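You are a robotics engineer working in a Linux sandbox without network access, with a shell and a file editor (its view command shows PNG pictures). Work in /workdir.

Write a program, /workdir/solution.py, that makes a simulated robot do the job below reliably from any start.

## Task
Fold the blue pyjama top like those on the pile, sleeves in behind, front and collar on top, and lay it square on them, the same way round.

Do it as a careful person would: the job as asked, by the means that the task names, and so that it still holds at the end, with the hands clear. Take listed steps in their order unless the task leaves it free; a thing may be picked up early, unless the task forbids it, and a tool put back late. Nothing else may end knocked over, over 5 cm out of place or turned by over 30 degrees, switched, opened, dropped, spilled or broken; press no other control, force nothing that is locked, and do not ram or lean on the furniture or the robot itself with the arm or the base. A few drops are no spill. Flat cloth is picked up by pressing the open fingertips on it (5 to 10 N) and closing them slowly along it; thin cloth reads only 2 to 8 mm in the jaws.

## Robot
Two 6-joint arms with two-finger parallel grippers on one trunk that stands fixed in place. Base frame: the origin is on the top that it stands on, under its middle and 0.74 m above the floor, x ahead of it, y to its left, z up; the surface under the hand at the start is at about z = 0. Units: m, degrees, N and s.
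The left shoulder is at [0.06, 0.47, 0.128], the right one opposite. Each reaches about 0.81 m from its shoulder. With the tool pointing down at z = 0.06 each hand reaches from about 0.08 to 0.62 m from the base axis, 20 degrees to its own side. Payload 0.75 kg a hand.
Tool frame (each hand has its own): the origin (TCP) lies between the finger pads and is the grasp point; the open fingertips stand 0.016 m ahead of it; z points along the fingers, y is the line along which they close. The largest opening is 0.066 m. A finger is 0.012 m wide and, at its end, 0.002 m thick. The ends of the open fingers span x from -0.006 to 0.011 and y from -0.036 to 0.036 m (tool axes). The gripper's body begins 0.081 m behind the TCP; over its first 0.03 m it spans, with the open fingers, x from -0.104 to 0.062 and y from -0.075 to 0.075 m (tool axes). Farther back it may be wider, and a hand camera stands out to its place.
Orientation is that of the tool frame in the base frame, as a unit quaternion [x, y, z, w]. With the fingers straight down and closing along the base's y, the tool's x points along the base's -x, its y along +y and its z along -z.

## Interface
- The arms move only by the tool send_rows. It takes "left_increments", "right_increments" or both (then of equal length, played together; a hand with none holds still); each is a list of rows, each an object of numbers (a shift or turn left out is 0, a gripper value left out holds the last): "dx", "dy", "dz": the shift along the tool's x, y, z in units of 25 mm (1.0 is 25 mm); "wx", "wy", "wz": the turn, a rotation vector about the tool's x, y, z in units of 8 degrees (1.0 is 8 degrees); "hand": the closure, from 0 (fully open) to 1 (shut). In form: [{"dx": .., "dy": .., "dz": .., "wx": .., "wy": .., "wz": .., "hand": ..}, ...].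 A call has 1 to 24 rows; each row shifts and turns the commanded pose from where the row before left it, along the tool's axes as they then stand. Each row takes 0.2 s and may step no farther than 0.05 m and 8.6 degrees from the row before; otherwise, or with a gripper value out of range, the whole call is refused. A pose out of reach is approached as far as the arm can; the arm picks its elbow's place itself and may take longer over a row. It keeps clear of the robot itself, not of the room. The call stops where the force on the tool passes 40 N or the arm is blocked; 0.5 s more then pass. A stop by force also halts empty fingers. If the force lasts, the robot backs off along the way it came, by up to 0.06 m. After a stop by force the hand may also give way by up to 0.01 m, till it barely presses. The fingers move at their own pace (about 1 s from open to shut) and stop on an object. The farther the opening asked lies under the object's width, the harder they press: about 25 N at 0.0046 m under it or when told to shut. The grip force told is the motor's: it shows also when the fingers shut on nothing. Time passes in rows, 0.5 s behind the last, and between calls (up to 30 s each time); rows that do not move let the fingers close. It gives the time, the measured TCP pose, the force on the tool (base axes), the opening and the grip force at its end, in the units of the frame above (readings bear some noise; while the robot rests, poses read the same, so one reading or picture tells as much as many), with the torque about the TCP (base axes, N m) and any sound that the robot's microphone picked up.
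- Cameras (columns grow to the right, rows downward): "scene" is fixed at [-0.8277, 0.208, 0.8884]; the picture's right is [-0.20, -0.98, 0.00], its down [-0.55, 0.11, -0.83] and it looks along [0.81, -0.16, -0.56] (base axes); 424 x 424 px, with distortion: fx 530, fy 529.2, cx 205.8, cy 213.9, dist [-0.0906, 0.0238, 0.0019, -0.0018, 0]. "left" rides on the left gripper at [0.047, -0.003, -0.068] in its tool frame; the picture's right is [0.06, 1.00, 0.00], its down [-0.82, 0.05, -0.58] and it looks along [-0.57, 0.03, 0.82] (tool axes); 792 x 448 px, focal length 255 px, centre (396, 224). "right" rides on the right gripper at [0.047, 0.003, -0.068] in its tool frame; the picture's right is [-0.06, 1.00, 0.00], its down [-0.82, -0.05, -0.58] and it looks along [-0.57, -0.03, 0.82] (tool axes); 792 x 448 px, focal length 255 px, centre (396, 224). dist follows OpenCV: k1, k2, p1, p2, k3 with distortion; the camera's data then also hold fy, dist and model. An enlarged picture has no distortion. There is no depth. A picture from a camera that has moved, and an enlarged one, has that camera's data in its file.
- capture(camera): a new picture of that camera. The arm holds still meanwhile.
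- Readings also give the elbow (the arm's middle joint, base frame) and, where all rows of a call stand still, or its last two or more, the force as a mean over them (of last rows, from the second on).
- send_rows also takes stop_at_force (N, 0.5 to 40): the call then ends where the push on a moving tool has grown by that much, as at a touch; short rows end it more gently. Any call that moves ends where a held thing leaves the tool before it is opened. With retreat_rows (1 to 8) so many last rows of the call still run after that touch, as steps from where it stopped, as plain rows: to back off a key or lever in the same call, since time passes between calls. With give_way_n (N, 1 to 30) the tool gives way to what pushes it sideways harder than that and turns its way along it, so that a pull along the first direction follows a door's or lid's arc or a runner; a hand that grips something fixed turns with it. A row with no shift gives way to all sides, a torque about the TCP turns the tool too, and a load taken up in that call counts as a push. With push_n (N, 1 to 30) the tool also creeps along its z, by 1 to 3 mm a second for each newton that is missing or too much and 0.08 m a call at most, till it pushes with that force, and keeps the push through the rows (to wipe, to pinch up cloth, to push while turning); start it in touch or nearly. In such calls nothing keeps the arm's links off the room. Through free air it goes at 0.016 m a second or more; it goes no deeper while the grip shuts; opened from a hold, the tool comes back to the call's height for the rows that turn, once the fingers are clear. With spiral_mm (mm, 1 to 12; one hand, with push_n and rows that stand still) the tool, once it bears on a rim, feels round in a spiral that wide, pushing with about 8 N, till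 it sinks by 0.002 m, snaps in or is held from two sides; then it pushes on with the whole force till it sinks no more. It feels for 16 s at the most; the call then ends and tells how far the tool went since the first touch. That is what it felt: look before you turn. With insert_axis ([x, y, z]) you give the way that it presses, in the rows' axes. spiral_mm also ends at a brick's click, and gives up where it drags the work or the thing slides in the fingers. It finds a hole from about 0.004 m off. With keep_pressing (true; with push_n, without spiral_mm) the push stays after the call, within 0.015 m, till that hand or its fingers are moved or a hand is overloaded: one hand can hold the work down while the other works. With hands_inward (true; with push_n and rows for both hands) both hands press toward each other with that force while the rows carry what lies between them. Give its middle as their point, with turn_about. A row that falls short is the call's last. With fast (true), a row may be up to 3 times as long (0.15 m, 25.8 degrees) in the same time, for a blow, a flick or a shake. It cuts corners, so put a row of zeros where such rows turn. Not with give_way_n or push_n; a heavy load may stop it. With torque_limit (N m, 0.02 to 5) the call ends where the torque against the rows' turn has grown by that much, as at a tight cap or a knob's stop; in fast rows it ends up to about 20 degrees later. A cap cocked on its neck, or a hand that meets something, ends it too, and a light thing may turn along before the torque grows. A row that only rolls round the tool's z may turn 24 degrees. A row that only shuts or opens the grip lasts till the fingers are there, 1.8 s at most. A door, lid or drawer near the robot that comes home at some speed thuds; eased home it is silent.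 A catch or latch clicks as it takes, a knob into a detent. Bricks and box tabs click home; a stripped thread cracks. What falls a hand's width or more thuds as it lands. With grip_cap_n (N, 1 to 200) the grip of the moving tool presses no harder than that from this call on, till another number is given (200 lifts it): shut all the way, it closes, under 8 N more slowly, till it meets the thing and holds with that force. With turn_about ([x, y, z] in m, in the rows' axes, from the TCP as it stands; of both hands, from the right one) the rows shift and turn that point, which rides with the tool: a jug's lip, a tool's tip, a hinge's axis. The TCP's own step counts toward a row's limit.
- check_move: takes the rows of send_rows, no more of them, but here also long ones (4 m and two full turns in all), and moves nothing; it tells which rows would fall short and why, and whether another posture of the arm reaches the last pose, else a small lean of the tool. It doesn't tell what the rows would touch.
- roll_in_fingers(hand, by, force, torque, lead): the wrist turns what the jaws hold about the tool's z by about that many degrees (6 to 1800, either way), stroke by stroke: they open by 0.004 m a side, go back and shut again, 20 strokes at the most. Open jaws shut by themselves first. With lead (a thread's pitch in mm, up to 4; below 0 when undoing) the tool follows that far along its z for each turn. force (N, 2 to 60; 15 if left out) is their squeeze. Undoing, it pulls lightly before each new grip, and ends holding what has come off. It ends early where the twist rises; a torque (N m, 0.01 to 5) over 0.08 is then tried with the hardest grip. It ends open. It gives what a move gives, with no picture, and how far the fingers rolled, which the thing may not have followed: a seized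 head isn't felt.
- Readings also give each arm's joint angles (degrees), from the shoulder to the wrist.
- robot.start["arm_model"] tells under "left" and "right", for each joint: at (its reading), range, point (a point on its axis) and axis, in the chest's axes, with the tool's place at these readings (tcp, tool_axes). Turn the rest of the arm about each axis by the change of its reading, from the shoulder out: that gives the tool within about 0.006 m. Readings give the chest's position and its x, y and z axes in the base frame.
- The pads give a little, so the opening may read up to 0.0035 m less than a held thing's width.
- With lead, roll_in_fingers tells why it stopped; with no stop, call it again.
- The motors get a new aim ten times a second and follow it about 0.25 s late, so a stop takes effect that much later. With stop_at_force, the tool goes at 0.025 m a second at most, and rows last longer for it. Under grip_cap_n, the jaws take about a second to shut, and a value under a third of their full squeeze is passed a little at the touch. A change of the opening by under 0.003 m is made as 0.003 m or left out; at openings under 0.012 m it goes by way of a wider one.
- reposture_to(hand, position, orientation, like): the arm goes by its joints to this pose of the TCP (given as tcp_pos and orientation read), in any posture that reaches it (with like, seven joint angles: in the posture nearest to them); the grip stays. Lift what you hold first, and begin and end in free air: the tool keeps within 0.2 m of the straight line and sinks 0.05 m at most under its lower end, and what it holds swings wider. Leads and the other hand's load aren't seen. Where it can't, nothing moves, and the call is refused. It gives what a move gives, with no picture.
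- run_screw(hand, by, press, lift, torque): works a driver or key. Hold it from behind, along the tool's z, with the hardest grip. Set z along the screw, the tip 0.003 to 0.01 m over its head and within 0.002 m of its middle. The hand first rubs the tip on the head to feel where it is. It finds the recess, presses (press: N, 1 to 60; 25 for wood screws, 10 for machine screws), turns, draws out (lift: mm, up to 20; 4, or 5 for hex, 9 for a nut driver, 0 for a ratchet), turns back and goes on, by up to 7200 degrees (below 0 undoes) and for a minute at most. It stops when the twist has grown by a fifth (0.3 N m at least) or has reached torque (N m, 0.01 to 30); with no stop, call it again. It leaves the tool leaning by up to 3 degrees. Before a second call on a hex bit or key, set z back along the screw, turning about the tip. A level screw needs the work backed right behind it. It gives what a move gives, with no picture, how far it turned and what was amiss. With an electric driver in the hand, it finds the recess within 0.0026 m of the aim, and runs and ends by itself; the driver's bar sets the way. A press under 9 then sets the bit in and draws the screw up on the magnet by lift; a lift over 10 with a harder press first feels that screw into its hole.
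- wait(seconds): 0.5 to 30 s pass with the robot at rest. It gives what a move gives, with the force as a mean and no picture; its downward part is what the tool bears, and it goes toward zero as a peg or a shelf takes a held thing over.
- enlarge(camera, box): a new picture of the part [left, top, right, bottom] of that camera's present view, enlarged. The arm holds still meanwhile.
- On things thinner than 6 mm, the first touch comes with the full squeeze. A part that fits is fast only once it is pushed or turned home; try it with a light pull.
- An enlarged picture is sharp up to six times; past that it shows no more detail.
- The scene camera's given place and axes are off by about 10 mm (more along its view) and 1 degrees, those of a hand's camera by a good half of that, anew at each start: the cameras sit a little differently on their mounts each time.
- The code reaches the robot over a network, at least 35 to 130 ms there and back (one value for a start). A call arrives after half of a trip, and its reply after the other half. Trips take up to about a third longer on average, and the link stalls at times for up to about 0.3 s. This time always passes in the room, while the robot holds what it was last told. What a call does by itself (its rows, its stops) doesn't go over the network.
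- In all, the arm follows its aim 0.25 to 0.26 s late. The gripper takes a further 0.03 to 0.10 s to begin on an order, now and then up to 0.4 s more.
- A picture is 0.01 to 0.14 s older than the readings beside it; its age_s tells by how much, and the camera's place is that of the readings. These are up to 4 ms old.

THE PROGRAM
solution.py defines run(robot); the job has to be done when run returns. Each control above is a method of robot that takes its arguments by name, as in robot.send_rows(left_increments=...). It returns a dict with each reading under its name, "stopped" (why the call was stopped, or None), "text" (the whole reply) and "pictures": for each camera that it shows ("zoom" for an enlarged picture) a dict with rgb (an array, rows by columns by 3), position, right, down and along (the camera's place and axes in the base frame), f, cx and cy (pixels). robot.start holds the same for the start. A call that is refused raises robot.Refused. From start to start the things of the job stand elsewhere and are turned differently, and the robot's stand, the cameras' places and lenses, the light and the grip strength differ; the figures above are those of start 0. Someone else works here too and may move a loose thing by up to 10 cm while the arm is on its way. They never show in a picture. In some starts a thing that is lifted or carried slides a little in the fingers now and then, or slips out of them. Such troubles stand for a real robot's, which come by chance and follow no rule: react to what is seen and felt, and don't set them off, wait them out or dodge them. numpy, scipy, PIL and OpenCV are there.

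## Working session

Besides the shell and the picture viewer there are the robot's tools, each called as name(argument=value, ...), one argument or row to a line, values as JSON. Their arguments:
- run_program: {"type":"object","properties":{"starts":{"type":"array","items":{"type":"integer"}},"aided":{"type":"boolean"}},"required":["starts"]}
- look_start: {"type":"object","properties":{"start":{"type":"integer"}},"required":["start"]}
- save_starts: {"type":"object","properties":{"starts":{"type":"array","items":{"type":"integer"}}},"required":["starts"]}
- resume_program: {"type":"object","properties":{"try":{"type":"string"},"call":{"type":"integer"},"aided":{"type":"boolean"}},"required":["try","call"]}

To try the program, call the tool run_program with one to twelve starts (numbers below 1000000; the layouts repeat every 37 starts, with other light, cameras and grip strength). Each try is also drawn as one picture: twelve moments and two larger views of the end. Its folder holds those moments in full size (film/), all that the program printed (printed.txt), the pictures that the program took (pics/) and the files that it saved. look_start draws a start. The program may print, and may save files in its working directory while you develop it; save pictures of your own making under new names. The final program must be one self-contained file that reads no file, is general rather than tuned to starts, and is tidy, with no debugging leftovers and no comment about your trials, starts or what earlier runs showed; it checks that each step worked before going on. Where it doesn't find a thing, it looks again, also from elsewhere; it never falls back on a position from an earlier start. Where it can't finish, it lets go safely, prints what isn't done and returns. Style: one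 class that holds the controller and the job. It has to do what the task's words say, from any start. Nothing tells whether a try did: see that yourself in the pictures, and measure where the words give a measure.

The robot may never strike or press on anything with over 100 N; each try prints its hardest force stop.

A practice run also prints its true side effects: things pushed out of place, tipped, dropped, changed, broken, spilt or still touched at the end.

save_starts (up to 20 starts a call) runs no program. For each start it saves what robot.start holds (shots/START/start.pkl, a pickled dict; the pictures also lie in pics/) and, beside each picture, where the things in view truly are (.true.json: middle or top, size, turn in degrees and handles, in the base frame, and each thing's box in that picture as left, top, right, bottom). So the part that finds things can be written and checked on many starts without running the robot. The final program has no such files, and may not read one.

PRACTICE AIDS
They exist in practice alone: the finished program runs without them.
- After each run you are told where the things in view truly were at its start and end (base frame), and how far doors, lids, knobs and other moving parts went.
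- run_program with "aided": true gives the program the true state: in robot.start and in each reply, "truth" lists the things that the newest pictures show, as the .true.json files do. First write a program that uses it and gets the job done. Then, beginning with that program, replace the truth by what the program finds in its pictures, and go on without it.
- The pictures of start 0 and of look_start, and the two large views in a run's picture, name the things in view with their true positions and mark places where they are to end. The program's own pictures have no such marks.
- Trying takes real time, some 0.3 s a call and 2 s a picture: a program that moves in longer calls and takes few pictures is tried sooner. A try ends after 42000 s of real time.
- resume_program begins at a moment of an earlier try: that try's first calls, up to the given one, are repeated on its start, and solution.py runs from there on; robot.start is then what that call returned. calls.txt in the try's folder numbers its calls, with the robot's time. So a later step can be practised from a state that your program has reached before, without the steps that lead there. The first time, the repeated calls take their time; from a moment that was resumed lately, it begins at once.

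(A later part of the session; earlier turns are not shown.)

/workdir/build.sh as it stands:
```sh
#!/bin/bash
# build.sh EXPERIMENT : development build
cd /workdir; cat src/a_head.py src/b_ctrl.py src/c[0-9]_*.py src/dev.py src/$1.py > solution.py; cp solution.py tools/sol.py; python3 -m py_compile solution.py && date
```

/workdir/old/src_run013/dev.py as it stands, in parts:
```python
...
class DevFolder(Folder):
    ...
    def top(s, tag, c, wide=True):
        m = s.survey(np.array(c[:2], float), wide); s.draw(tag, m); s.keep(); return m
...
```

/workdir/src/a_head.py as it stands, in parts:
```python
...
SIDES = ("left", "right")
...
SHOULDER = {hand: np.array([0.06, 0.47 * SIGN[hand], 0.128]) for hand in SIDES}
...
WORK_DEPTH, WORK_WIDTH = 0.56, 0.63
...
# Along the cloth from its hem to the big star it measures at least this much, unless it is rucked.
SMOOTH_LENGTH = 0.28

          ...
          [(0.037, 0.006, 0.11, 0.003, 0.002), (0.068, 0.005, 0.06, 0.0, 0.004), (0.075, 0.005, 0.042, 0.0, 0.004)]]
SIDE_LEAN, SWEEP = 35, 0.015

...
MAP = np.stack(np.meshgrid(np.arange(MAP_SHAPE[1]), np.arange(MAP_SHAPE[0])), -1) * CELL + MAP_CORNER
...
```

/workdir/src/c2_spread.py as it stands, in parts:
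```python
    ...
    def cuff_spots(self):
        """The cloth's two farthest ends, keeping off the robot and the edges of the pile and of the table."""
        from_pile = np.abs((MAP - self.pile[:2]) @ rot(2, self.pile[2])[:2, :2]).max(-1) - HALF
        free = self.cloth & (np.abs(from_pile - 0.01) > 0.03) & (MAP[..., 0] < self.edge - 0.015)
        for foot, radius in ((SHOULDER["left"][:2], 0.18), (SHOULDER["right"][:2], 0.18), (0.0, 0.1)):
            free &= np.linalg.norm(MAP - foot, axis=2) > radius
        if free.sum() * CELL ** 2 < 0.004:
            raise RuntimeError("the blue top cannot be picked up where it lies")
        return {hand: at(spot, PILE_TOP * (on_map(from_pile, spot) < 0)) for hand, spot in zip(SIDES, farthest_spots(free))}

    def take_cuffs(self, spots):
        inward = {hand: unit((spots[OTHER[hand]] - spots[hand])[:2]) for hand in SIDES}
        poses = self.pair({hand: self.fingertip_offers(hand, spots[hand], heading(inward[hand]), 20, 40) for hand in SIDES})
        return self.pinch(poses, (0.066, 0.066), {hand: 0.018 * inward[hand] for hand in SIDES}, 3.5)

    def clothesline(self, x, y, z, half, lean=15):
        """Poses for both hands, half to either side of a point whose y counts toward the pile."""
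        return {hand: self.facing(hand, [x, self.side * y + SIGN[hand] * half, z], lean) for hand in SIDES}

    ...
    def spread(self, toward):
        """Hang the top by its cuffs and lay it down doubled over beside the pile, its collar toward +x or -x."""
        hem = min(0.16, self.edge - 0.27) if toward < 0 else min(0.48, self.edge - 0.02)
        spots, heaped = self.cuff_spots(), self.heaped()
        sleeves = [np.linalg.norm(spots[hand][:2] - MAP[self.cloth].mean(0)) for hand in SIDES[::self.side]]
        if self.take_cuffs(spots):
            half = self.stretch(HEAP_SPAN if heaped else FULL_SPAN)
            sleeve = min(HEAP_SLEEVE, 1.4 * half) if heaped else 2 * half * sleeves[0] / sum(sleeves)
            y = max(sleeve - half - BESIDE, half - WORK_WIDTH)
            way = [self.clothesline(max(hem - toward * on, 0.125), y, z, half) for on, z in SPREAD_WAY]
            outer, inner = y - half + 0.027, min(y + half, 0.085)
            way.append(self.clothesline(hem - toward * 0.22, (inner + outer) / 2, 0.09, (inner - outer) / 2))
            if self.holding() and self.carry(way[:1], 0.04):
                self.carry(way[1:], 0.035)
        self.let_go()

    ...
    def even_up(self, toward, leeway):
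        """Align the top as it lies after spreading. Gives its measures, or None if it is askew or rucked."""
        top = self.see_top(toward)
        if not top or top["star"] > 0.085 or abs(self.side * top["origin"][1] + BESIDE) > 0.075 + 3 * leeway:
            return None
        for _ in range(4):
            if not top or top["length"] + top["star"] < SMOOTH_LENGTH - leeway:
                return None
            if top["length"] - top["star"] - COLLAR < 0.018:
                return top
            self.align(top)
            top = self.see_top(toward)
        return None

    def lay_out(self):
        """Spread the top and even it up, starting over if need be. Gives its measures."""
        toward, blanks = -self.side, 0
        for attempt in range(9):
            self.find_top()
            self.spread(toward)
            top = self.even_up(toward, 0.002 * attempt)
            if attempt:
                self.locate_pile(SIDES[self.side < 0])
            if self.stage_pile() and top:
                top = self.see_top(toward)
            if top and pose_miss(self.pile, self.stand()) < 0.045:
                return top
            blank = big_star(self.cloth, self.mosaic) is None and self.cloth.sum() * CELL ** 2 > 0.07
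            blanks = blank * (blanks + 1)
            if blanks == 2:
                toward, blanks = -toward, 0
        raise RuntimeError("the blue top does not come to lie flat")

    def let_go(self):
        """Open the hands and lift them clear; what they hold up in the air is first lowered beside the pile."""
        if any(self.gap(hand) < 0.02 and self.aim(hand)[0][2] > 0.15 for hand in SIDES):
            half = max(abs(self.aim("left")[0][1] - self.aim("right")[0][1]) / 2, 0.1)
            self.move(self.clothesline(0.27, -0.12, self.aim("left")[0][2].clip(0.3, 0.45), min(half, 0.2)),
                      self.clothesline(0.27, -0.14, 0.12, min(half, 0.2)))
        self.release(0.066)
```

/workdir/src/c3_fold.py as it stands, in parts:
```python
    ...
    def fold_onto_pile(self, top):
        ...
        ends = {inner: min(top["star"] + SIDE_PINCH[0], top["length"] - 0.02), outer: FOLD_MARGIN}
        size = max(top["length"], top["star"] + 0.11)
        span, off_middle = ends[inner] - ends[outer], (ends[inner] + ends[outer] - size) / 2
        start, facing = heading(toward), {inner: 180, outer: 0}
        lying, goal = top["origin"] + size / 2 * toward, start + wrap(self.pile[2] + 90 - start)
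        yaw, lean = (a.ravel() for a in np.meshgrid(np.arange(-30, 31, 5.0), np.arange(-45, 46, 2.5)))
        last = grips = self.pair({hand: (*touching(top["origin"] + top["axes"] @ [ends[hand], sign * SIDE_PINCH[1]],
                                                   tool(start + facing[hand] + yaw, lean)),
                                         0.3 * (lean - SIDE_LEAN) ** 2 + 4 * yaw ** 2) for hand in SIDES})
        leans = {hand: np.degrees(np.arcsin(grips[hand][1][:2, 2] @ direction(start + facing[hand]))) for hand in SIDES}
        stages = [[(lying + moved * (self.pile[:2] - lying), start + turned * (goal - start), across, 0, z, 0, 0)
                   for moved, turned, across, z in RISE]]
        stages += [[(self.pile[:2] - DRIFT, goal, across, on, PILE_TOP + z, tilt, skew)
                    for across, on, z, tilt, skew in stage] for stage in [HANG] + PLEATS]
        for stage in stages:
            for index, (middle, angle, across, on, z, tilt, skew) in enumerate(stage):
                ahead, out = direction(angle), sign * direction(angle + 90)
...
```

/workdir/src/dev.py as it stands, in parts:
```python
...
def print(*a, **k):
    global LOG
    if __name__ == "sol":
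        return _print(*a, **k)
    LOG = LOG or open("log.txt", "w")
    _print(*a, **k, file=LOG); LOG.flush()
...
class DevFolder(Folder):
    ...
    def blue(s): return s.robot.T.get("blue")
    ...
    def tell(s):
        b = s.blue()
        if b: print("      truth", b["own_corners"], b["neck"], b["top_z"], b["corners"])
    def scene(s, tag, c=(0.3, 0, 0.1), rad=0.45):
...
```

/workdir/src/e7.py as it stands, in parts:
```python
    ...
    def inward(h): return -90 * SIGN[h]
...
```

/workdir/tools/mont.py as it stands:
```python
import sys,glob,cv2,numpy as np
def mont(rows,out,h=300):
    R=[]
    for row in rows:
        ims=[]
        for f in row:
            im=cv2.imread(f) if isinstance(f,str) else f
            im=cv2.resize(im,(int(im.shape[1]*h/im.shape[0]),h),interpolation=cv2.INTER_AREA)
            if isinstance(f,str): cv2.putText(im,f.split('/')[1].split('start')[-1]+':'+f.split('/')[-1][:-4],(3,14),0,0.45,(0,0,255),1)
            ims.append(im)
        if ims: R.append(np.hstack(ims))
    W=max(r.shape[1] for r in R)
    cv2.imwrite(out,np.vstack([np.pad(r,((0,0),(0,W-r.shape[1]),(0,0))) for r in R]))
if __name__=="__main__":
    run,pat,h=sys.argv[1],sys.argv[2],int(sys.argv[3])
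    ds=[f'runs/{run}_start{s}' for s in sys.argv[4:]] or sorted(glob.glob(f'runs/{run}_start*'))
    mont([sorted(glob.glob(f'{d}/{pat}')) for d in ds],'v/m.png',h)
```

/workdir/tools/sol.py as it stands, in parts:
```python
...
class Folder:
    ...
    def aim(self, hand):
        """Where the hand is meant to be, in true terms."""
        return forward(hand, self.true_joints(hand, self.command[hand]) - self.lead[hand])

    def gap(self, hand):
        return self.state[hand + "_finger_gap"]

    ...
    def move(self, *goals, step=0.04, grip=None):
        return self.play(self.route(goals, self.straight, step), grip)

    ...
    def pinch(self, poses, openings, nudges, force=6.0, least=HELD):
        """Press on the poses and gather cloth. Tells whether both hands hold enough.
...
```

View /workdir/v/v1.png

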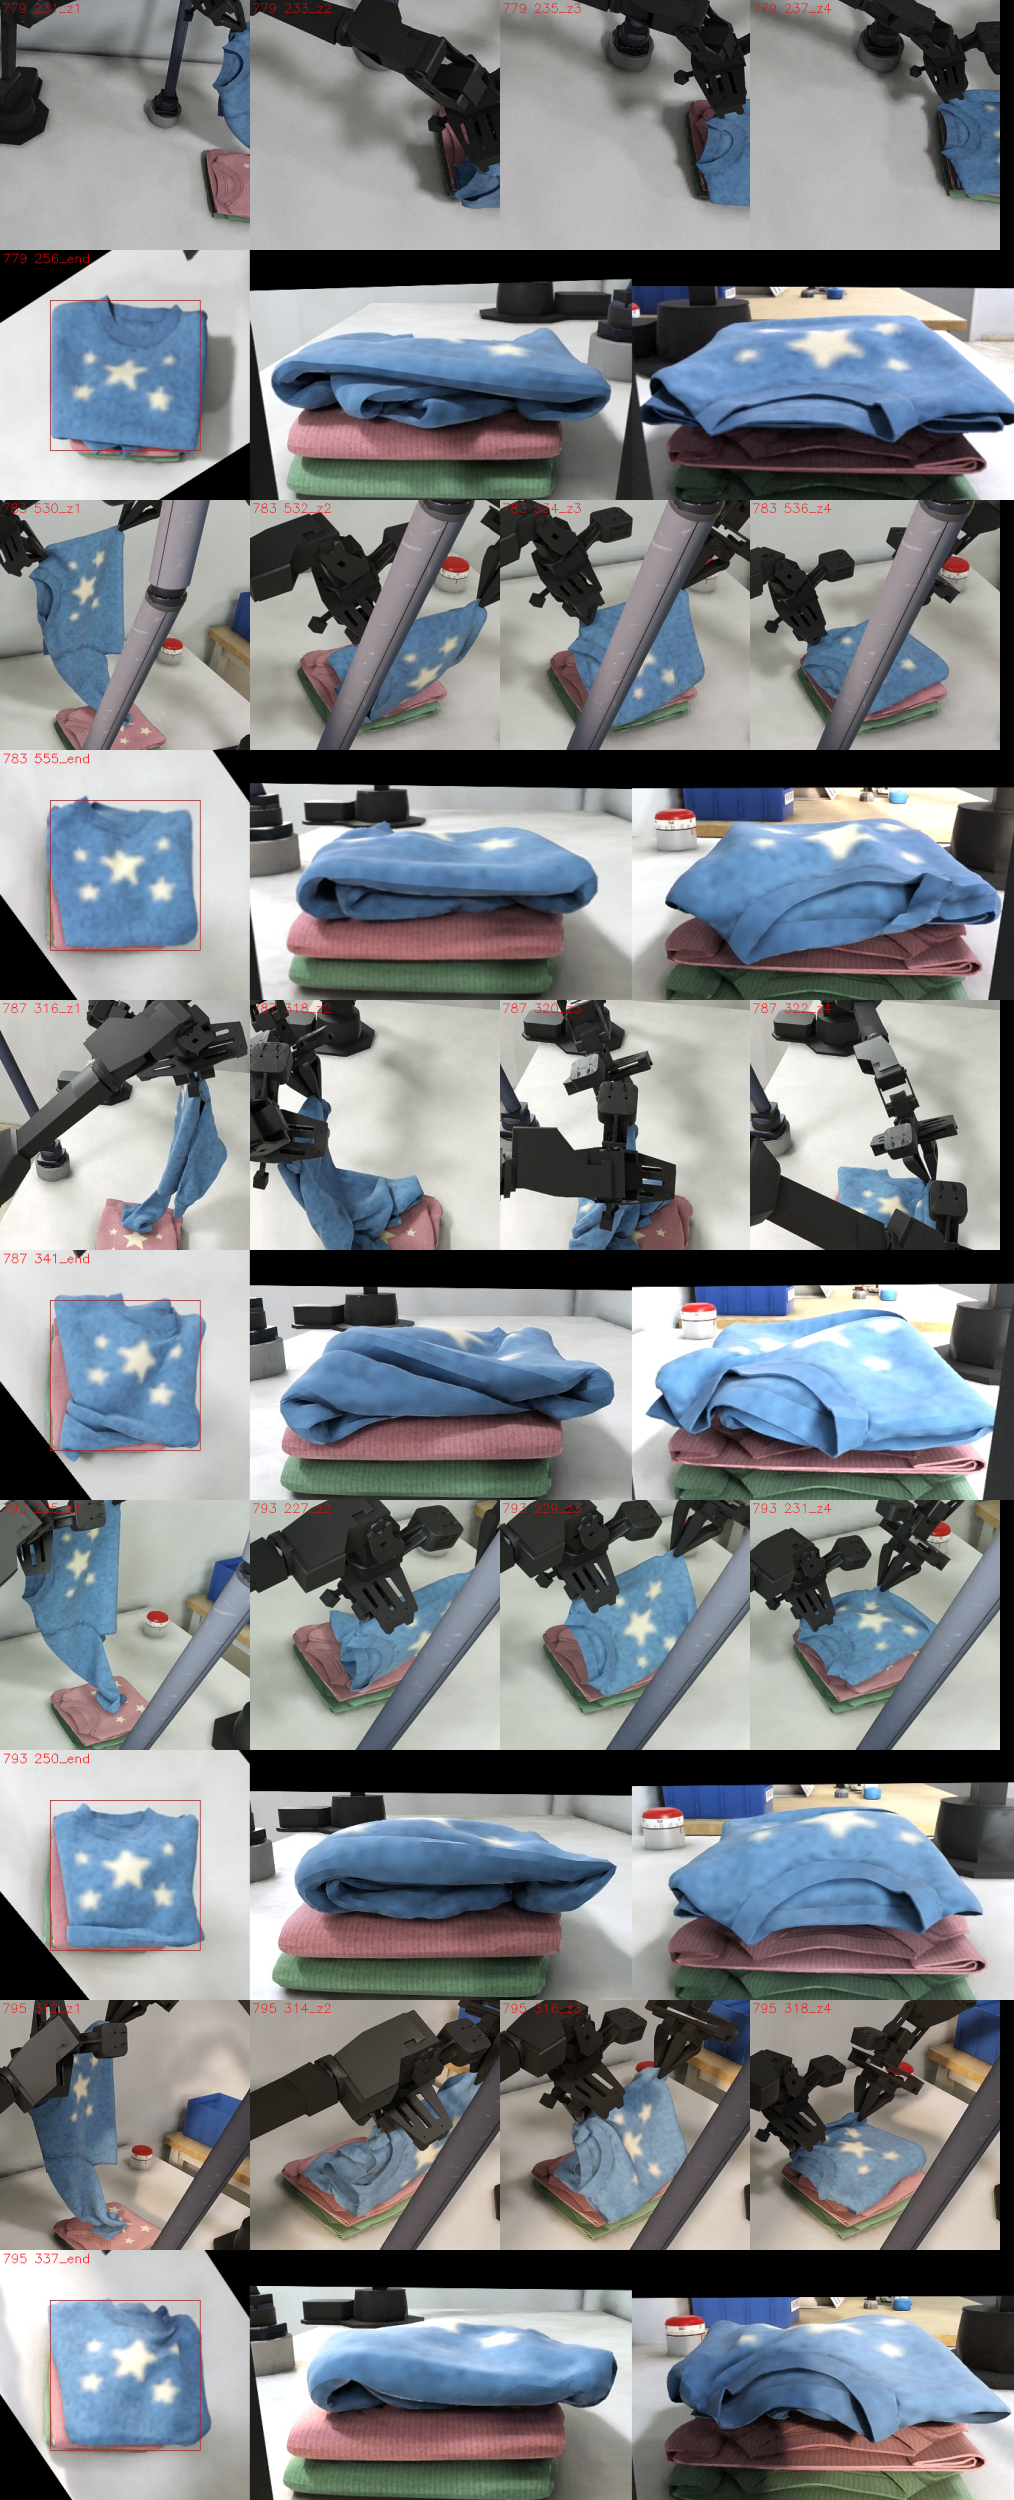

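```bash
cd /workdir; cp -r src src_054; python3 - <<'E'
import re
def sub(f,a,b):
    t=open(f).read(); assert t.count(a)==1,(f,a,t.count(a)); open(f,'w').write(t.replace(a,b))
f='src/c2_spread.py'
sub(f,'''        free = self.cloth & (np.abs(from_pile - 0.01) > 0.03) & (MAP[..., 0] < self.edge - 0.015)
        for foot, radius in ((SHOULDER["left"][:2], 0.18), (SHOULDER["right"][:2], 0.18), (0.0, 0.1)):''',
'''        free = self.cloth & (np.abs(from_pile - 0.01) > 0.03) & (np.abs(MAP) < [self.edge - 0.015, WORK_WIDTH]).all(-1)
        for foot, radius in ((SHOULDER["left"][:2], 0.157), (SHOULDER["right"][:2], 0.157), (0.0, 0.1)):''')
sub(f,'return self.pinch(poses, (0.066, 0.066), {hand: 0.018 * inward[hand] for hand in SIDES}, 3.5)',
      'return self.pinch(poses, [0.066] * 3, {hand: 0.018 * inward[hand] for hand in SIDES}, 3.5)')
sub(f,'''            way.append(self.clothesline(hem - toward * 0.22, (inner + outer) / 2, 0.09, (inner - outer) / 2))''',
'''            way.append(self.clothesline(max(hem - toward * 0.22, 0.15), (inner + outer) / 2, 0.09, (inner - outer) / 2))''')
sub(f,'''        for _ in range(4):
            if not top or top["length"] + top["star"] < SMOOTH_LENGTH - leeway:
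                return None''','''        for slack in (0.015, 0.0, 0.0, 0.0):
            if not top or top["length"] + top["star"] < SMOOTH_LENGTH - leeway - slack:
                return None''')
sub(f,'if blanks == 2:','if blanks == 3:')
sub(f,'''        if any(self.gap(hand) < 0.02 and self.aim(hand)[0][2] > 0.15 for hand in SIDES):
            half = max(abs(self.aim("left")[0][1] - self.aim("right")[0][1]) / 2, 0.1)
            self.move(self.clothesline(0.27, -0.12, self.aim("left")[0][2].clip(0.3, 0.45), min(half, 0.2)),
                      self.clothesline(0.27, -0.14, 0.12, min(half, 0.2)))
''','''        if any(self.gap(hand) < 0.02 and self.aim(hand)[0][2] > 0.15 for hand in SIDES):
            half = np.clip(abs(self.aim("left")[0][1] - self.aim("right")[0][1]) / 2, 0.1, 0.2)
            for y, z in ((-0.12, self.aim("left")[0][2].clip(0.3, 0.45)), (-0.14, 0.12)):
                if not self.move(self.clothesline(0.27, y, z, half)):
                    self.move(self.clothesline(0.27, y, z, half))
''')
sub('src/a_head.py','SMOOTH_LENGTH = 0.28','SMOOTH_LENGTH = 0.274')
sub('src/a_head.py','SIDE_LEAN, SWEEP = 35, 0.015','SIDE_LEANS, SWEEP = (35, 35), 0.015')
sub('src/c3_fold.py','0.3 * (lean - SIDE_LEAN) ** 2 + 4 * yaw ** 2) for hand in SIDES})','0.3 * (lean - SIDE_LEANS[hand == outer]) ** 2 + 4 * yaw ** 2) for hand in SIDES})')
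sub('src/dev.py','''b = s.blue()
    print("      in pile''','''b = s.blue()
    if b: print("      in pile''')
E
./build.sh e26; cat tools/t12.py; grep -h carry runs/054_start793/log.txt | cut -c1-220; grep -h carry runs/054_start779/log.txt | cut -c1-220
```

```text
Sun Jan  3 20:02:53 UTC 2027
"""Dry run of spread, align, fold and tuck for reach. env V verbose, VAR variant index"""
import sys,os,time; sys.path.insert(0,'/workdir/tools')
from fake import *; from tr import truth
import cv2; from sol import *
os.makedirs('/tmp/w',exist_ok=True); os.chdir('/tmp/w'); rnd=np.random.default_rng(int(os.environ.get('SEED',1)))
if os.environ.get('VAR'): sol.__dict__.update(sol.VARS[int(os.environ['VAR'])])
for k in [int(a) for a in sys.argv[1:]] or range(37):
    r=Fake(k); f=sol.DevFolder(r); L=[]; sol.print=lambda *a,**k:L.append(' '.join(map(str,a))); T=truth(k); f.scene=f.both=f.keep=lambda *a:None; f.save=lambda *a:None; f.white={h:np.full(3,200,"f4") for h in SIDES}
    f.side=1 if T['pink']['centre'][1]>0 else -1; f.edge=min(.56,{5:.37,33:.362,22:.42,4:.416}.get(k,.5)) if f.side>0 else .56
    f.pile=np.r_[T['pink']['centre'][:2],T['pink']['yaw']]
    m=np.zeros(sol.MAP_SHAPE,'u1'); c=np.array(T['blue']['own_corners'])[:2,:2]; cv2.line(m,*[tuple(to_cell(p).astype(int).tolist()) for p in c],1,15); f.cloth=m>0
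    f.travel({h:f.home(h) for h in sol.SIDES}); y=-.115*f.side; toward=-f.side*(-1 if os.environ.get('FLIP') else 1); stage='survey'; t0=time.time()
    try:
        for centre in (np.array([.3,-.08*f.side]),MAP[f.cloth].mean(0).clip([.2,-.2],[.3,.2]),np.array([.3,y])):
            for inner in SIDES: f.settle_at({h:f.overlook(h,centre+np.array([0,SIGN[h]*(.08 if h==inner else .31)])) for h in SIDES})
        stage='spread'
        f.spread(toward); f.pile=f.stand(); m[:]=0; xf=.25 if toward>0 else min(.39,f.edge-.03); cv2.line(m,*[tuple(to_cell(np.array(p)).astype(int).tolist()) for p in ([xf,.1*f.side],[xf,-.6*f.side])],1,30); cv2.circle(m,tuple(to_cell(np.array([xf+toward*.1,-.15*f.side])).astype(int).tolist()),65,1,-1); f.cloth=m>0; f.pull=lambda:20*(abs(f.aim('left')[0][1]-f.aim('right')[0][1])>float(os.environ.get('SPAN',.74))); stage='respread'; f.spread(toward); f.pile=f.stand()+rnd.uniform(-1,1,3)*[.02,.02,10]; x=(0.25 if toward>0 else min(.41,f.edge-.0)); stage='align'
        a=(0 if toward>0 else 180)+rnd.uniform(-5,5); top=dict(origin=np.array([x+rnd.uniform(-.02,.02),y-f.side*rnd.uniform(.035,.06)]),axes=rot(2,a)[:2,:2],length=.232,star=.06)
        f.travel({h:f.home(h) for h in sol.SIDES}); f.align(top); stage='fold'
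        top['origin']=top['origin']+.032*top['axes'][:,0]; top["length"]=.2; top["star"]=.088
        f.travel({h:f.home(h) for h in sol.SIDES}); f.fold_onto_pile(top); stage='look'; h=SIDES[f.side<0]; o=f.overhead(h,at(f.pile,.07),.42)
        for sd in range(4):
            for pl in (-.07,.07):
                f.settle_at({h:o,OTHER[h]:f.aside(OTHER[h])})
                try: f.tuck(sd,pl,.125,.1,.058)
                except sol.GiveUp as e: L.append(f'!! tuck {sd} {pl}')
        if hasattr(sol,'pat'): sol.pat(f)
        stage='ok'
    except sol.GiveUp as e: stage+=repr(e)
    if os.environ.get("V"): print(*L,sep="\n")
    print(k,f.side,stage,f.pile,'t',round(r.st['t']),'cpu',round(time.time()-t0),[l for l in L if '!!' in l][:5],sorted(r.warn)[:1])
      carry l [0.482 0.075 0.08 ] lean  -5/ -2 cant   5 q [  43.   44.   48.   -0.   80. -134.] r [0.325 0.069 0.08 ] lean  35/ 35 cant   0 q [ 75.  46.  53. -35.  73.  80.]
      carry l [0.493 0.057 0.193] lean -10/ -2 cant  20 q [  41.   37.   43.    7.   79. -135.] r [0.334 0.051 0.207] lean  35/ 35 cant   5 q [ 73.  37.  44. -31.  82.  72.]
      carry l [0.496 0.046 0.27 ] lean  -5/ -2 cant  35 q [  41.   30.   44.    9.   72. -113.] r [ 0.351 -0.02   0.29 ] lean  35/ 35 cant   0 q [ 65.  17.  60. -23.  75.  41.]
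      carry l [0.452 0.041 0.35 ] lean   5/ -2 cant  40 q [ 47.  24.  40.   3.  76. -88.] r [ 0.342 -0.077  0.37 ] lean  35/ 35 cant   0 q [57.  6. 60. -6. 79.  9.]
      carry l [0.374 0.029 0.43 ] lean  15/ -2 cant  50 q [ 62.  15.  44. -22.  74. -54.] r [ 0.329 -0.127  0.45 ] lean  35/ 35 cant -10 q [ 49.   6.  43.   7.  95. -26.]
      carry l [ 0.261 -0.002  0.53 ] lean  35/ -2 cant  70 q [ 84.  12.  42. -51.  70. -38.] r [ 0.267 -0.167  0.55 ] lean  40/ 35 cant -40 q [ 57.  -8.  45.  -2.  89. -51.]
      carry l [ 0.278 -0.041  0.575] lean  44/ -2 cant  90 q [ 80.  14.  42. -54.  50. -48.] r [ 0.283 -0.207  0.595] lean  40/ 35 cant -55 q [ 52. -12.  45.  -4.  83. -63.]
      carry l [ 0.288 -0.041  0.54 ] lean  44/ -2 cant  78 q [ 78.  14.  42. -46.  54. -48.] r [ 0.293 -0.206  0.56 ] lean  40/ 35 cant -40 q [ 43.  -8.  42.   9.  92. -59.]
      carry l [ 0.343 -0.04   0.45 ] lean  30/ -2 cant  65 q [ 74.  21.  42. -45.  65. -34.] r [ 0.348 -0.203  0.47 ] lean  35/ 35 cant -20 q [ 32.  -1.  49.  21.  97. -57.]
      carry l [ 0.284 -0.059  0.357] lean  25/ -2 cant  45 q [ 79.  24.  44. -36.  76. -22.] r [ 0.284 -0.219  0.383] lean  35/ 35 cant -10 q [ 33. -18.  85.  25.  86. -57.]
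      carry l [ 0.227 -0.075  0.305] lean  25/ -2 cant  25 q [ 80.  26.  43. -19.  81. -16.] r [ 0.222 -0.233  0.335] lean  35/ 35 cant  -5 q [ 38. -30. 103.  25.  82. -54.]
      carry l [ 0.141 -0.097  0.242] lean  20/ -2 cant  15 q [ 87.  32.  43. -14.  85.  -5.] r [ 0.126 -0.253  0.272] lean  35/ 35 cant  -0 q [ 54. -46. 124.  21.  74. -38.]
      carry l [ 0.173 -0.098  0.23 ] lean  20/ -2 cant  15 q [ 83.  32.  45. -12.  82.  -8.] r [ 0.162 -0.255  0.26 ] lean  35/ 35 cant  -0 q [ 42. -42. 124.  27.  75. -52.]
      carry l [ 0.246 -0.103  0.207] lean  20/ -2 cant  20 q [ 77.  35.  45. -15.  76. -14.] r [ 0.245 -0.261  0.23 ] lean  35/ 35 cant  -0 q [ 25. -28. 122.  33.  74. -73.]
      carry l [ 0.309 -0.112  0.154] lean  20/ -2 cant  20 q [ 71.  42.  43. -13.  70. -19.] r [ 0.317 -0.269  0.166] lean  35/ 35 cant  -0 q [ 17. -13. 122.  37.  66. -89.]
      carry l [ 0.339 -0.119  0.109] lean  20/ -2 cant  20 q [ 68.  47.  42. -12.  65. -21.] r [ 0.349 -0.276  0.111] lean  35/ 35 cant  -0 q [ 14.  -3. 123.  41.  59. -99.]
      carry l [ 0.347 -0.122  0.092] lean  20/ -2 cant  20 q [ 67.  49.  41. -12.  64. -21.] r [ 0.356 -0.279  0.092] lean  35/ 35 cant  -0 q [  14.   -0.  124.   42.   57. -102.]
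      carry l [ 0.335 -0.075  0.08 ] lean -20/-17 cant   5 q [  69.   48.   43.  -17.   77. -110.] r [ 0.181 -0.071  0.08 ] lean  35/ 35 cant  -0 q [ 90.  16. 104. -39.  67. 109.]
      carry l [ 0.32  -0.056  0.203] lean -20/-17 cant  15 q [  68.   33.   49.  -13.   77. -110.] r [ 0.163 -0.052  0.197] lean  35/ 35 cant  -0 q [ 92.  13.  85. -35.  86.  97.]
      carry l [0.276 0.019 0.284] lean -20/-17 cant  10 q [ 73.  26.  43. -21. 101. -90.] r [ 0.128 -0.04   0.276] lean  35/ 35 cant   0 q [ 96.   6.  79. -34.  85.  75.]
      carry l [0.256 0.076 0.364] lean -15/-17 cant  20 q [ 74.  16.  44. -24. 109. -69.] r [ 0.142 -0.036  0.356] lean  35/ 35 cant  -0 q [ 90.   1.  69. -24.  84.  43.]
      carry l [0.245 0.127 0.444] lean -10/-17 cant  40 q [ 82.   9.  43. -44. 112. -45.] r [ 0.196 -0.027  0.436] lean  40/ 35 cant  -0 q [73.  5. 50. -1. 85.  1.]
      carry l [0.248 0.167 0.544] lean   3/-17 cant  65 q [ 90.   4.  43. -70. 105. -46.] r [0.25  0.003 0.536] lean  70/ 35 cant  -5 q [ 56.   8.  42.  34.  67. -32.]
      carry l [0.232 0.207 0.589] lean -10/-17 cant  80 q [ 95.   4.  44. -94. 109. -43.] r [0.234 0.043 0.581] lean  85/ 35 cant  -5 q [ 60.  12.  39.  39.  52. -35.]
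      carry l [0.222 0.206 0.554] lean -10/-17 cant  70 q [ 96.   4.  44. -86. 115. -42.] r [0.224 0.043 0.546] lean  75/ 35 cant -10 q [ 63.  11.  40.  28.  58. -33.]
      carry l [0.167 0.205 0.464] lean   2/-17 cant  56 q [104. -10.  70. -63. 116. -26.] r [0.169 0.043 0.456] lean  55/ 35 cant  -5 q [ 74.   8.  50.  12.  68. -19.]
      carry l [0.232 0.22  0.377] lean -15/-17 cant  35 q [ 79.  -5.  74. -41. 116. -22.] r [0.229 0.06  0.363] lean  40/ 35 cant  -5 q [ 68.  19.  45.  11.  77. -23.]
      carry l [0.294 0.232 0.329] lean -15/-17 cant  15 q [ 58.  -0.  72. -22. 112. -37.] r [0.286 0.074 0.311] lean  40/ 35 cant  -5 q [ 63.  24.  48.  15.  71. -30.]
      carry l [0.391 0.25  0.266] lean -15/-17 cant   5 q [ 41.  12.  67. -15. 107. -51.] r [0.373 0.095 0.248] lean  45/ 35 cant  -5 q [ 54.  35.  45.  25.  62. -43.]
      carry l [0.355 0.253 0.254] lean -15/-17 cant  -0 q [ 43.   8.  74. -11. 108. -49.] r [0.341 0.097 0.236] lean  40/ 35 cant  -5 q [ 58.  33.  48.  19.  63. -37.]
      carry l [0.272 0.26  0.225] lean -15/-17 cant  -0 q [ 51.  -4.  95.  -9. 101. -39.] r [0.268 0.104 0.211] lean  35/ 35 cant   0 q [ 65.  30.  56.  16.  63. -29.]
      carry l [0.201 0.27  0.163] lean -15/-17 cant  -0 q [ 61. -12. 115.  -7.  90. -28.] r [0.205 0.114 0.157] lean  35/ 35 cant   0 q [ 73.  27.  71.  14.  49. -24.]
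      carry l [0.169 0.277 0.111] lean -15/-17 cant  -0 q [ 66. -12. 126.  -6.  80. -21.] r [0.174 0.123 0.11 ] lean  35/ 35 cant   0 q [ 76.  29.  77.  13.  41. -22.]
      carry l [0.162 0.28  0.092] lean -15/-17 cant  -0 q [ 67. -11. 129.  -6.  76. -20.] r [0.167 0.125 0.092] lean  35/ 35 cant   0 q [ 77.  30.  78.  13.  38. -21.]
```

```bash
cd /workdir; cat src/e28.py; for s in 779 781 799 783 787 793 795; do echo $s; grep -h "in pile\|RESULT\|sides" runs/054_start$s/log.txt | head -7 | cut -c1-230; done
```

```text
END = [(0.037, 0.006, 0.11, 0.003, 0.002), (0.068, 0.005, 0.06, 0.0, 0.004), (0.075, 0.005, 0.042, 0.0, 0.004)]
BACK = [(-0.108, 0.018, 0.195, 0.005, -0.018), (-0.03, 0.012, 0.168, 0.003, -0.007)]
PATHS = dict(
    cur=[HANG[1]] + sum(PLEATS, []),
    old=[(0.007, 0.06, 0.535, 0, 0), (0.017, 0.06, 0.5, 0.0, 0.0), (0.072, 0.06, 0.41, 0.0, 0.0), (0.01, 0.045, 0.32, 0.005, -0.005), (-0.05, 0.032, 0.27, 0.01, -0.01),
         (-0.142, 0.014, 0.207, 0.01, -0.02), (-0.108, 0.012, 0.195, 0.01, -0.016), (-0.03, 0.008, 0.168, 0.007, -0.006)] + END,
    exc=[(0.007, 0.055, 0.535, 0, 0), (0.017, 0.055, 0.5, 0, 0), (0.072, 0.045, 0.41, 0, 0), (0.04, 0.04, 0.365, 0, 0), (0.022, 0.08, 0.335, 0.005, -0.005), (0, 0.078, 0.3, 0.005, -0.007),
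         (-0.028, 0.025, 0.28, 0.005, -0.01), (-0.05, 0.02, 0.262, 0.005, -0.01), (-0.142, 0.02, 0.207, 0.005, -0.022)] + BACK + END,
    neg=[(0.007, 0.06, 0.535, -0.012, 0), (0.017, 0.06, 0.5, -0.012, 0), (0.072, 0.07, 0.41, -0.012, 0), (0.02, 0.07, 0.33, -0.012, -0.005), (0, 0.065, 0.3, -0.012, -0.007),
         (-0.028, 0.015, 0.28, -0.012, -0.01), (-0.05, 0.008, 0.262, -0.01, -0.01), (-0.142, 0.02, 0.207, 0.0, -0.022)] + BACK + END,
    mid=[(0.007, 0.06, 0.535, 0, 0), (0.017, 0.06, 0.5, 0, 0), (0.072, 0.06, 0.41, 0, 0), (0.015, 0.065, 0.325, 0, -0.005), (-0.005, 0.06, 0.3, 0, -0.007),
         (-0.05, 0.018, 0.268, 0, -0.01), (-0.142, 0.022, 0.207, 0.003, -0.022)] + BACK + END,
)
STARTS = [699, 671, 631, 651, 662, 675, 231, 223, 682, 684, 647, 669]
def experiment(f):
    k = STARTS.index(f.number()) if f.number() in STARTS else 0; names = list(PATHS); names = names[k % 5:] + names[:k % 5]
    globals()["FOLD_MARGIN"] = 0.011 if f.number() in (699, 675, 682, 669, 231, 647) else 0.018
    globals()["SMOOTH_LENGTH"] = 0.275
    LIFT = [(0.04, 0.02, 0.15, 0, 0), (0.0, 0.04, 0.3, 0, 0)]
    globals()["PLEATS"] = sum([[(LIFT if i else []) + PATHS[n][:1], PATHS[n][1:]] for i, n in enumerate(names)], [])
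    print("VARIANTS", names, FOLD_MARGIN); f.tag = "heap"
    def lay(rise, hang, *parts):
        if not (f.carry(rise, 0.04) and f.carry(hang, 0.02)): return False
        for i, n in enumerate(names):
            if not f.carry(parts[2 * i], 0.04): return False
            f.state = f.robot.wait(seconds=1.0)
            if i in (0, 1): f.both("z0")
            if not f.carry(parts[2 * i + 1], 0.022): return False
            f.scene("p_" + n, at(f.pile, 0.06), 0.175); b = f.blue()
            print("LAID", n, f.inpile(b["corners"]), f.inpile(b["own_corners"] + [b["neck"]]), b["top_z"])
        return True
    f.lay = lay; f.neaten = lambda: len(f.outline())
    try: f.fold()
    except GiveUp: print(traceback.format_exc()); f.let_go()
779
      in pile: hands [[11, -4], [1, 164]] cuffs/shoulders/neck [[-87, -28], [53, -10], [27, 126], [-10, 116], [-4, 158]] z [84, 270, 541, 343, 504]
      in pile: hands [[74, -5], [67, 156]] cuffs/shoulders/neck [[-70, -49], [127, -8], [95, 123], [54, 101], [67, 158]] z [57, 142, 392, 196, 355]
      in pile: hands [[-162, -43], [-140, 115]] cuffs/shoulders/neck [[-70, -50], [64, -35], [-115, 75], [-72, 88], [-137, 121]] z [56, 72, 195, 53, 159]
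      in pile: hands [[-45, -55], [-35, 102]] cuffs/shoulders/neck [[-70, -50], [64, -42], [-12, 64], [-75, 88], [-45, 109]] z [56, 71, 142, 53, 108]
      in pile: hands [[64, -77], [64, 82]] cuffs/shoulders/neck [[-69, -52], [68, -44], [57, 55], [-75, 86], [9, 102]] z [56, 57, 53, 53, 59]
RESULT corners [[-113, 95], [-99, -89], [90, -102], [104, 92]] own [[-69, -51], [67, -44], [57, 56], [-75, 86], [9, 102]] centre [[-4, -17]] 0.065 top 0.092 open 0.24 pile [   0.23     0.202 -179.   ] [   0.24     0.209 -179.   ]
   sides [(32, 109, 104), (36, 111, 98), (-12, 108, 106), (-4, 106, 94)] pile [   0.23     0.202 -179.   ] seen [   0.242    0.2   -179.315]
781
      in pile: hands [[29, -6], [14, 157]] cuffs/shoulders/neck [[-102, 1], [-2, -47], [19, 123], [-9, 94], [1, 139]] z [83, 276, 551, 346, 491]
      in pile: hands [[92, -8], [79, 158]] cuffs/shoulders/neck [[-93, 8], [58, -24], [79, 122], [62, 101], [62, 142]] z [58, 143, 415, 210, 359]
      in pile: hands [[-144, -52], [-129, 109]] cuffs/shoulders/neck [[-93, 7], [8, -37], [-128, 73], [-79, 55], [-143, 98]] z [57, 63, 207, 61, 148]
      in pile: hands [[-24, -60], [-22, 97]] cuffs/shoulders/neck [[-93, 6], [8, -37], [-19, 61], [-79, 54], [-55, 87]] z [56, 63, 161, 60, 110]
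      in pile: hands [[85, -82], [79, 80]] cuffs/shoulders/neck [[-93, 6], [9, -36], [67, 46], [-76, 50], [-2, 76]] z [57, 61, 56, 59, 59]
RESULT corners [[-85, -82], [92, -102], [101, 88], [-91, 99]] own [[-93, 6], [8, -37], [67, 44], [-76, 50], [-1, 75]] centre [[-8, -14]] 0.068 top 0.112 open 0.22 pile [  0.265   0.198 174.   ] [  0.277   0.19  171.   ]
   sides [(38, 106, 100), (58, 108, 94), (-10, 114, 110), (74, 100, 85)] pile [  0.265   0.198 174.   ] seen [  0.262   0.203 174.704]
799
      in pile: hands [[20, -8], [6, 160]] cuffs/shoulders/neck [[-41, 5], [6, -28], [18, 120], [-15, 105], [4, 146]] z [81, 272, 538, 340, 495]
      in pile: hands [[82, -7], [70, 160]] cuffs/shoulders/neck [[-34, -5], [76, -26], [85, 116], [62, 108], [66, 151]] z [57, 146, 405, 206, 362]
      in pile: hands [[-154, -54], [-134, 106]] cuffs/shoulders/neck [[-34, -5], [32, -46], [-120, 59], [-71, 82], [-141, 103]] z [56, 56, 197, 53, 153]
      in pile: hands [[-34, -61], [-28, 97]] cuffs/shoulders/neck [[-34, -5], [32, -46], [-17, 52], [-70, 83], [-51, 96]] z [56, 56, 149, 53, 109]
      in pile: hands [[75, -79], [72, 81]] cuffs/shoulders/neck [[-33, -6], [32, -46], [60, 44], [-70, 82], [0, 85]] z [56, 56, 61, 53, 59]
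RESULT corners [[-92, -96], [91, -101], [106, 82], [-104, 91]] own [[-34, -5], [31, -46], [60, 43], [-70, 82], [0, 85]] centre [[-6, -17]] 0.067 top 0.097 open 0.23 pile [  0.248   0.194 170.   ] [  0.259   0.186 167.   ]
   sides [(46, 107, 100), (68, 109, 88), (-26, 109, 107), (-8, 98, 93)] pile [  0.248   0.194 170.   ] seen [  0.254   0.197 171.507]
783
      in pile: hands [[-2, 158], [2, -16]] cuffs/shoulders/neck [[14, 17], [64, 15], [19, 139], [-14, 129], [-26, 164]] z [63, 284, 551, 329, 496]
      in pile: hands [[64, 157], [73, -14]] cuffs/shoulders/neck [[-2, 19], [128, 8], [89, 137], [61, 114], [52, 164]] z [56, 148, 409, 190, 353]
      in pile: hands [[-141, 107], [-149, -57]] cuffs/shoulders/neck [[-2, 19], [64, -31], [-124, 87], [-47, 61], [-152, 120]] z [54, 64, 189, 56, 138]
      in pile: hands [[-33, 98], [-30, -68]] cuffs/shoulders/neck [[-2, 19], [62, -38], [-25, 80], [-49, 62], [-73, 117]] z [54, 63, 154, 55, 118]
      in pile: hands [[68, 79], [81, -84]] cuffs/shoulders/neck [[-2, 19], [63, -39], [52, 62], [-49, 63], [-8, 104]] z [53, 60, 54, 53, 54]
RESULT corners [[-98, 97], [-80, -99], [87, -90], [85, 89]] own [[-2, 19], [62, -39], [49, 63], [-49, 63], [-13, 106]] centre [[-4, -10]] 0.067 top 0.093 open 0.22 pile [ 0.274 -0.216  5.   ] [ 0.264 -0.219  3.   ]
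   sides [(-62, 103, 95), (54, 110, 91), (-46, 106, 90), (0, 95, 93)] pile [ 0.274 -0.216  5.   ] seen [ 0.273 -0.216  5.597]
787
      in pile: hands [[-9, 155], [-4, -17]] cuffs/shoulders/neck [[-42, 67], [12, -32], [27, 116], [11, 153], [20, 161]] z [57, 296, 538, 340, 510]
      in pile: hands [[58, 155], [65, -18]] cuffs/shoulders/neck [[-46, 63], [66, -32], [91, 114], [81, 151], [86, 165]] z [58, 163, 404, 213, 383]
      in pile: hands [[-140, 101], [-157, -58]] cuffs/shoulders/neck [[-49, 64], [-16, -56], [-117, 53], [-71, 112], [-150, 113]] z [54, 55, 188, 54, 176]
      in pile: hands [[-34, 95], [-38, -69]] cuffs/shoulders/neck [[-48, 63], [-16, -55], [-14, 50], [-72, 112], [-42, 110]] z [53, 55, 148, 52, 142]
      in pile: hands [[68, 76], [71, -90]] cuffs/shoulders/neck [[-47, 63], [-15, -54], [48, 43], [-70, 113], [38, 102]] z [53, 55, 65, 53, 63]
RESULT corners [[-96, 112], [-86, -104], [92, -97], [103, 87]] own [[-48, 63], [-15, -54], [48, 43], [-70, 113], [35, 104]] centre [[-2, -1]] 0.066 top 0.1 open 0.22 pile [ 0.284 -0.2    4.   ] [ 0.273 -0.207  2.   ]
   sides [(70, 114, 102), (32, 117, 106), (-90, 95, 76), (-68, 116, 91)] pile [ 0.284 -0.2    4.   ] seen [ 0.279 -0.204  3.557]
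793
      in pile: hands [[-9, 156], [-2, -18]] cuffs/shoulders/neck [[-33, -58], [47, -54], [18, 127], [6, 108], [13, 159]] z [67, 297, 556, 322, 486]
      in pile: hands [[58, 156], [69, -17]] cuffs/shoulders/neck [[-30, -34], [95, -46], [87, 132], [75, 115], [80, 163]] z [54, 154, 420, 194, 359]
      in pile: hands [[-140, 108], [-155, -58]] cuffs/shoulders/neck [[-30, -34], [14, -69], [-120, 80], [-29, 63], [-128, 110]] z [54, 54, 196, 53, 139]
      in pile: hands [[-34, 99], [-35, -68]] cuffs/shoulders/neck [[-30, -34], [14, -70], [-16, 75], [-29, 63], [-56, 104]] z [54, 54, 157, 53, 107]
      in pile: hands [[67, 76], [74, -87]] cuffs/shoulders/neck [[-29, -33], [17, -68], [62, 60], [-23, 63], [-1, 90]] z [54, 54, 60, 53, 54]
RESULT corners [[-95, 82], [-78, -95], [97, -92], [89, 81]] own [[-29, -33], [17, -68], [56, 59], [-23, 63], [-6, 90]] centre [[-2, -17]] 0.07 top 0.101 open 0.2 pile [ 0.28  -0.197  2.   ] [ 0.269 -0.197 -2.   ]
   sides [(-80, 112, 99), (54, 100, 88), (-72, 95, 78), (-4, 96, 94)] pile [ 0.28  -0.197  2.   ] seen [ 0.279 -0.2    1.972]
795
      in pile: hands [[-9, 157], [-4, -12]] cuffs/shoulders/neck [[-43, 49], [58, 71], [23, 101], [-1, 145], [23, 152]] z [55, 328, 541, 338, 504]
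      in pile: hands [[57, 156], [65, -9]] cuffs/shoulders/neck [[-44, 48], [120, 57], [88, 99], [71, 131], [85, 155]] z [54, 188, 402, 208, 371]
      in pile: hands [[-140, 109], [-157, -51]] cuffs/shoulders/neck [[-45, 47], [14, 31], [-114, 45], [-64, 100], [-134, 113]] z [53, 84, 196, 55, 169]
      in pile: hands [[-32, 102], [-35, -62]] cuffs/shoulders/neck [[-45, 47], [9, 32], [-13, 37], [-68, 98], [-40, 104]] z [53, 87, 150, 54, 123]
      in pile: hands [[69, 81], [76, -80]] cuffs/shoulders/neck [[-44, 46], [19, 30], [65, 20], [-65, 95], [14, 98]] z [53, 73, 55, 55, 64]
RESULT corners [[-105, 99], [-72, -95], [90, -94], [83, 77]] own [[-44, 46], [18, 30], [67, 19], [-66, 96], [12, 98]] centre [[-3, -1]] 0.07 top 0.097 open 0.22 pile [ 0.282 -0.207  7.   ] [ 0.272 -0.216  3.   ]
   sides [(-62, 122, 109), (46, 107, 100), (-76, 101, 82), (62, 95, 91)] pile [ 0.282 -0.207  7.   ] seen [ 0.279 -0.207  7.295]
```

```bash
cd /workdir; python3 tools/pk.py 054 'z1' 460 v1 781 786 788 799 804 783 793 795
```

```text
(no output)
```

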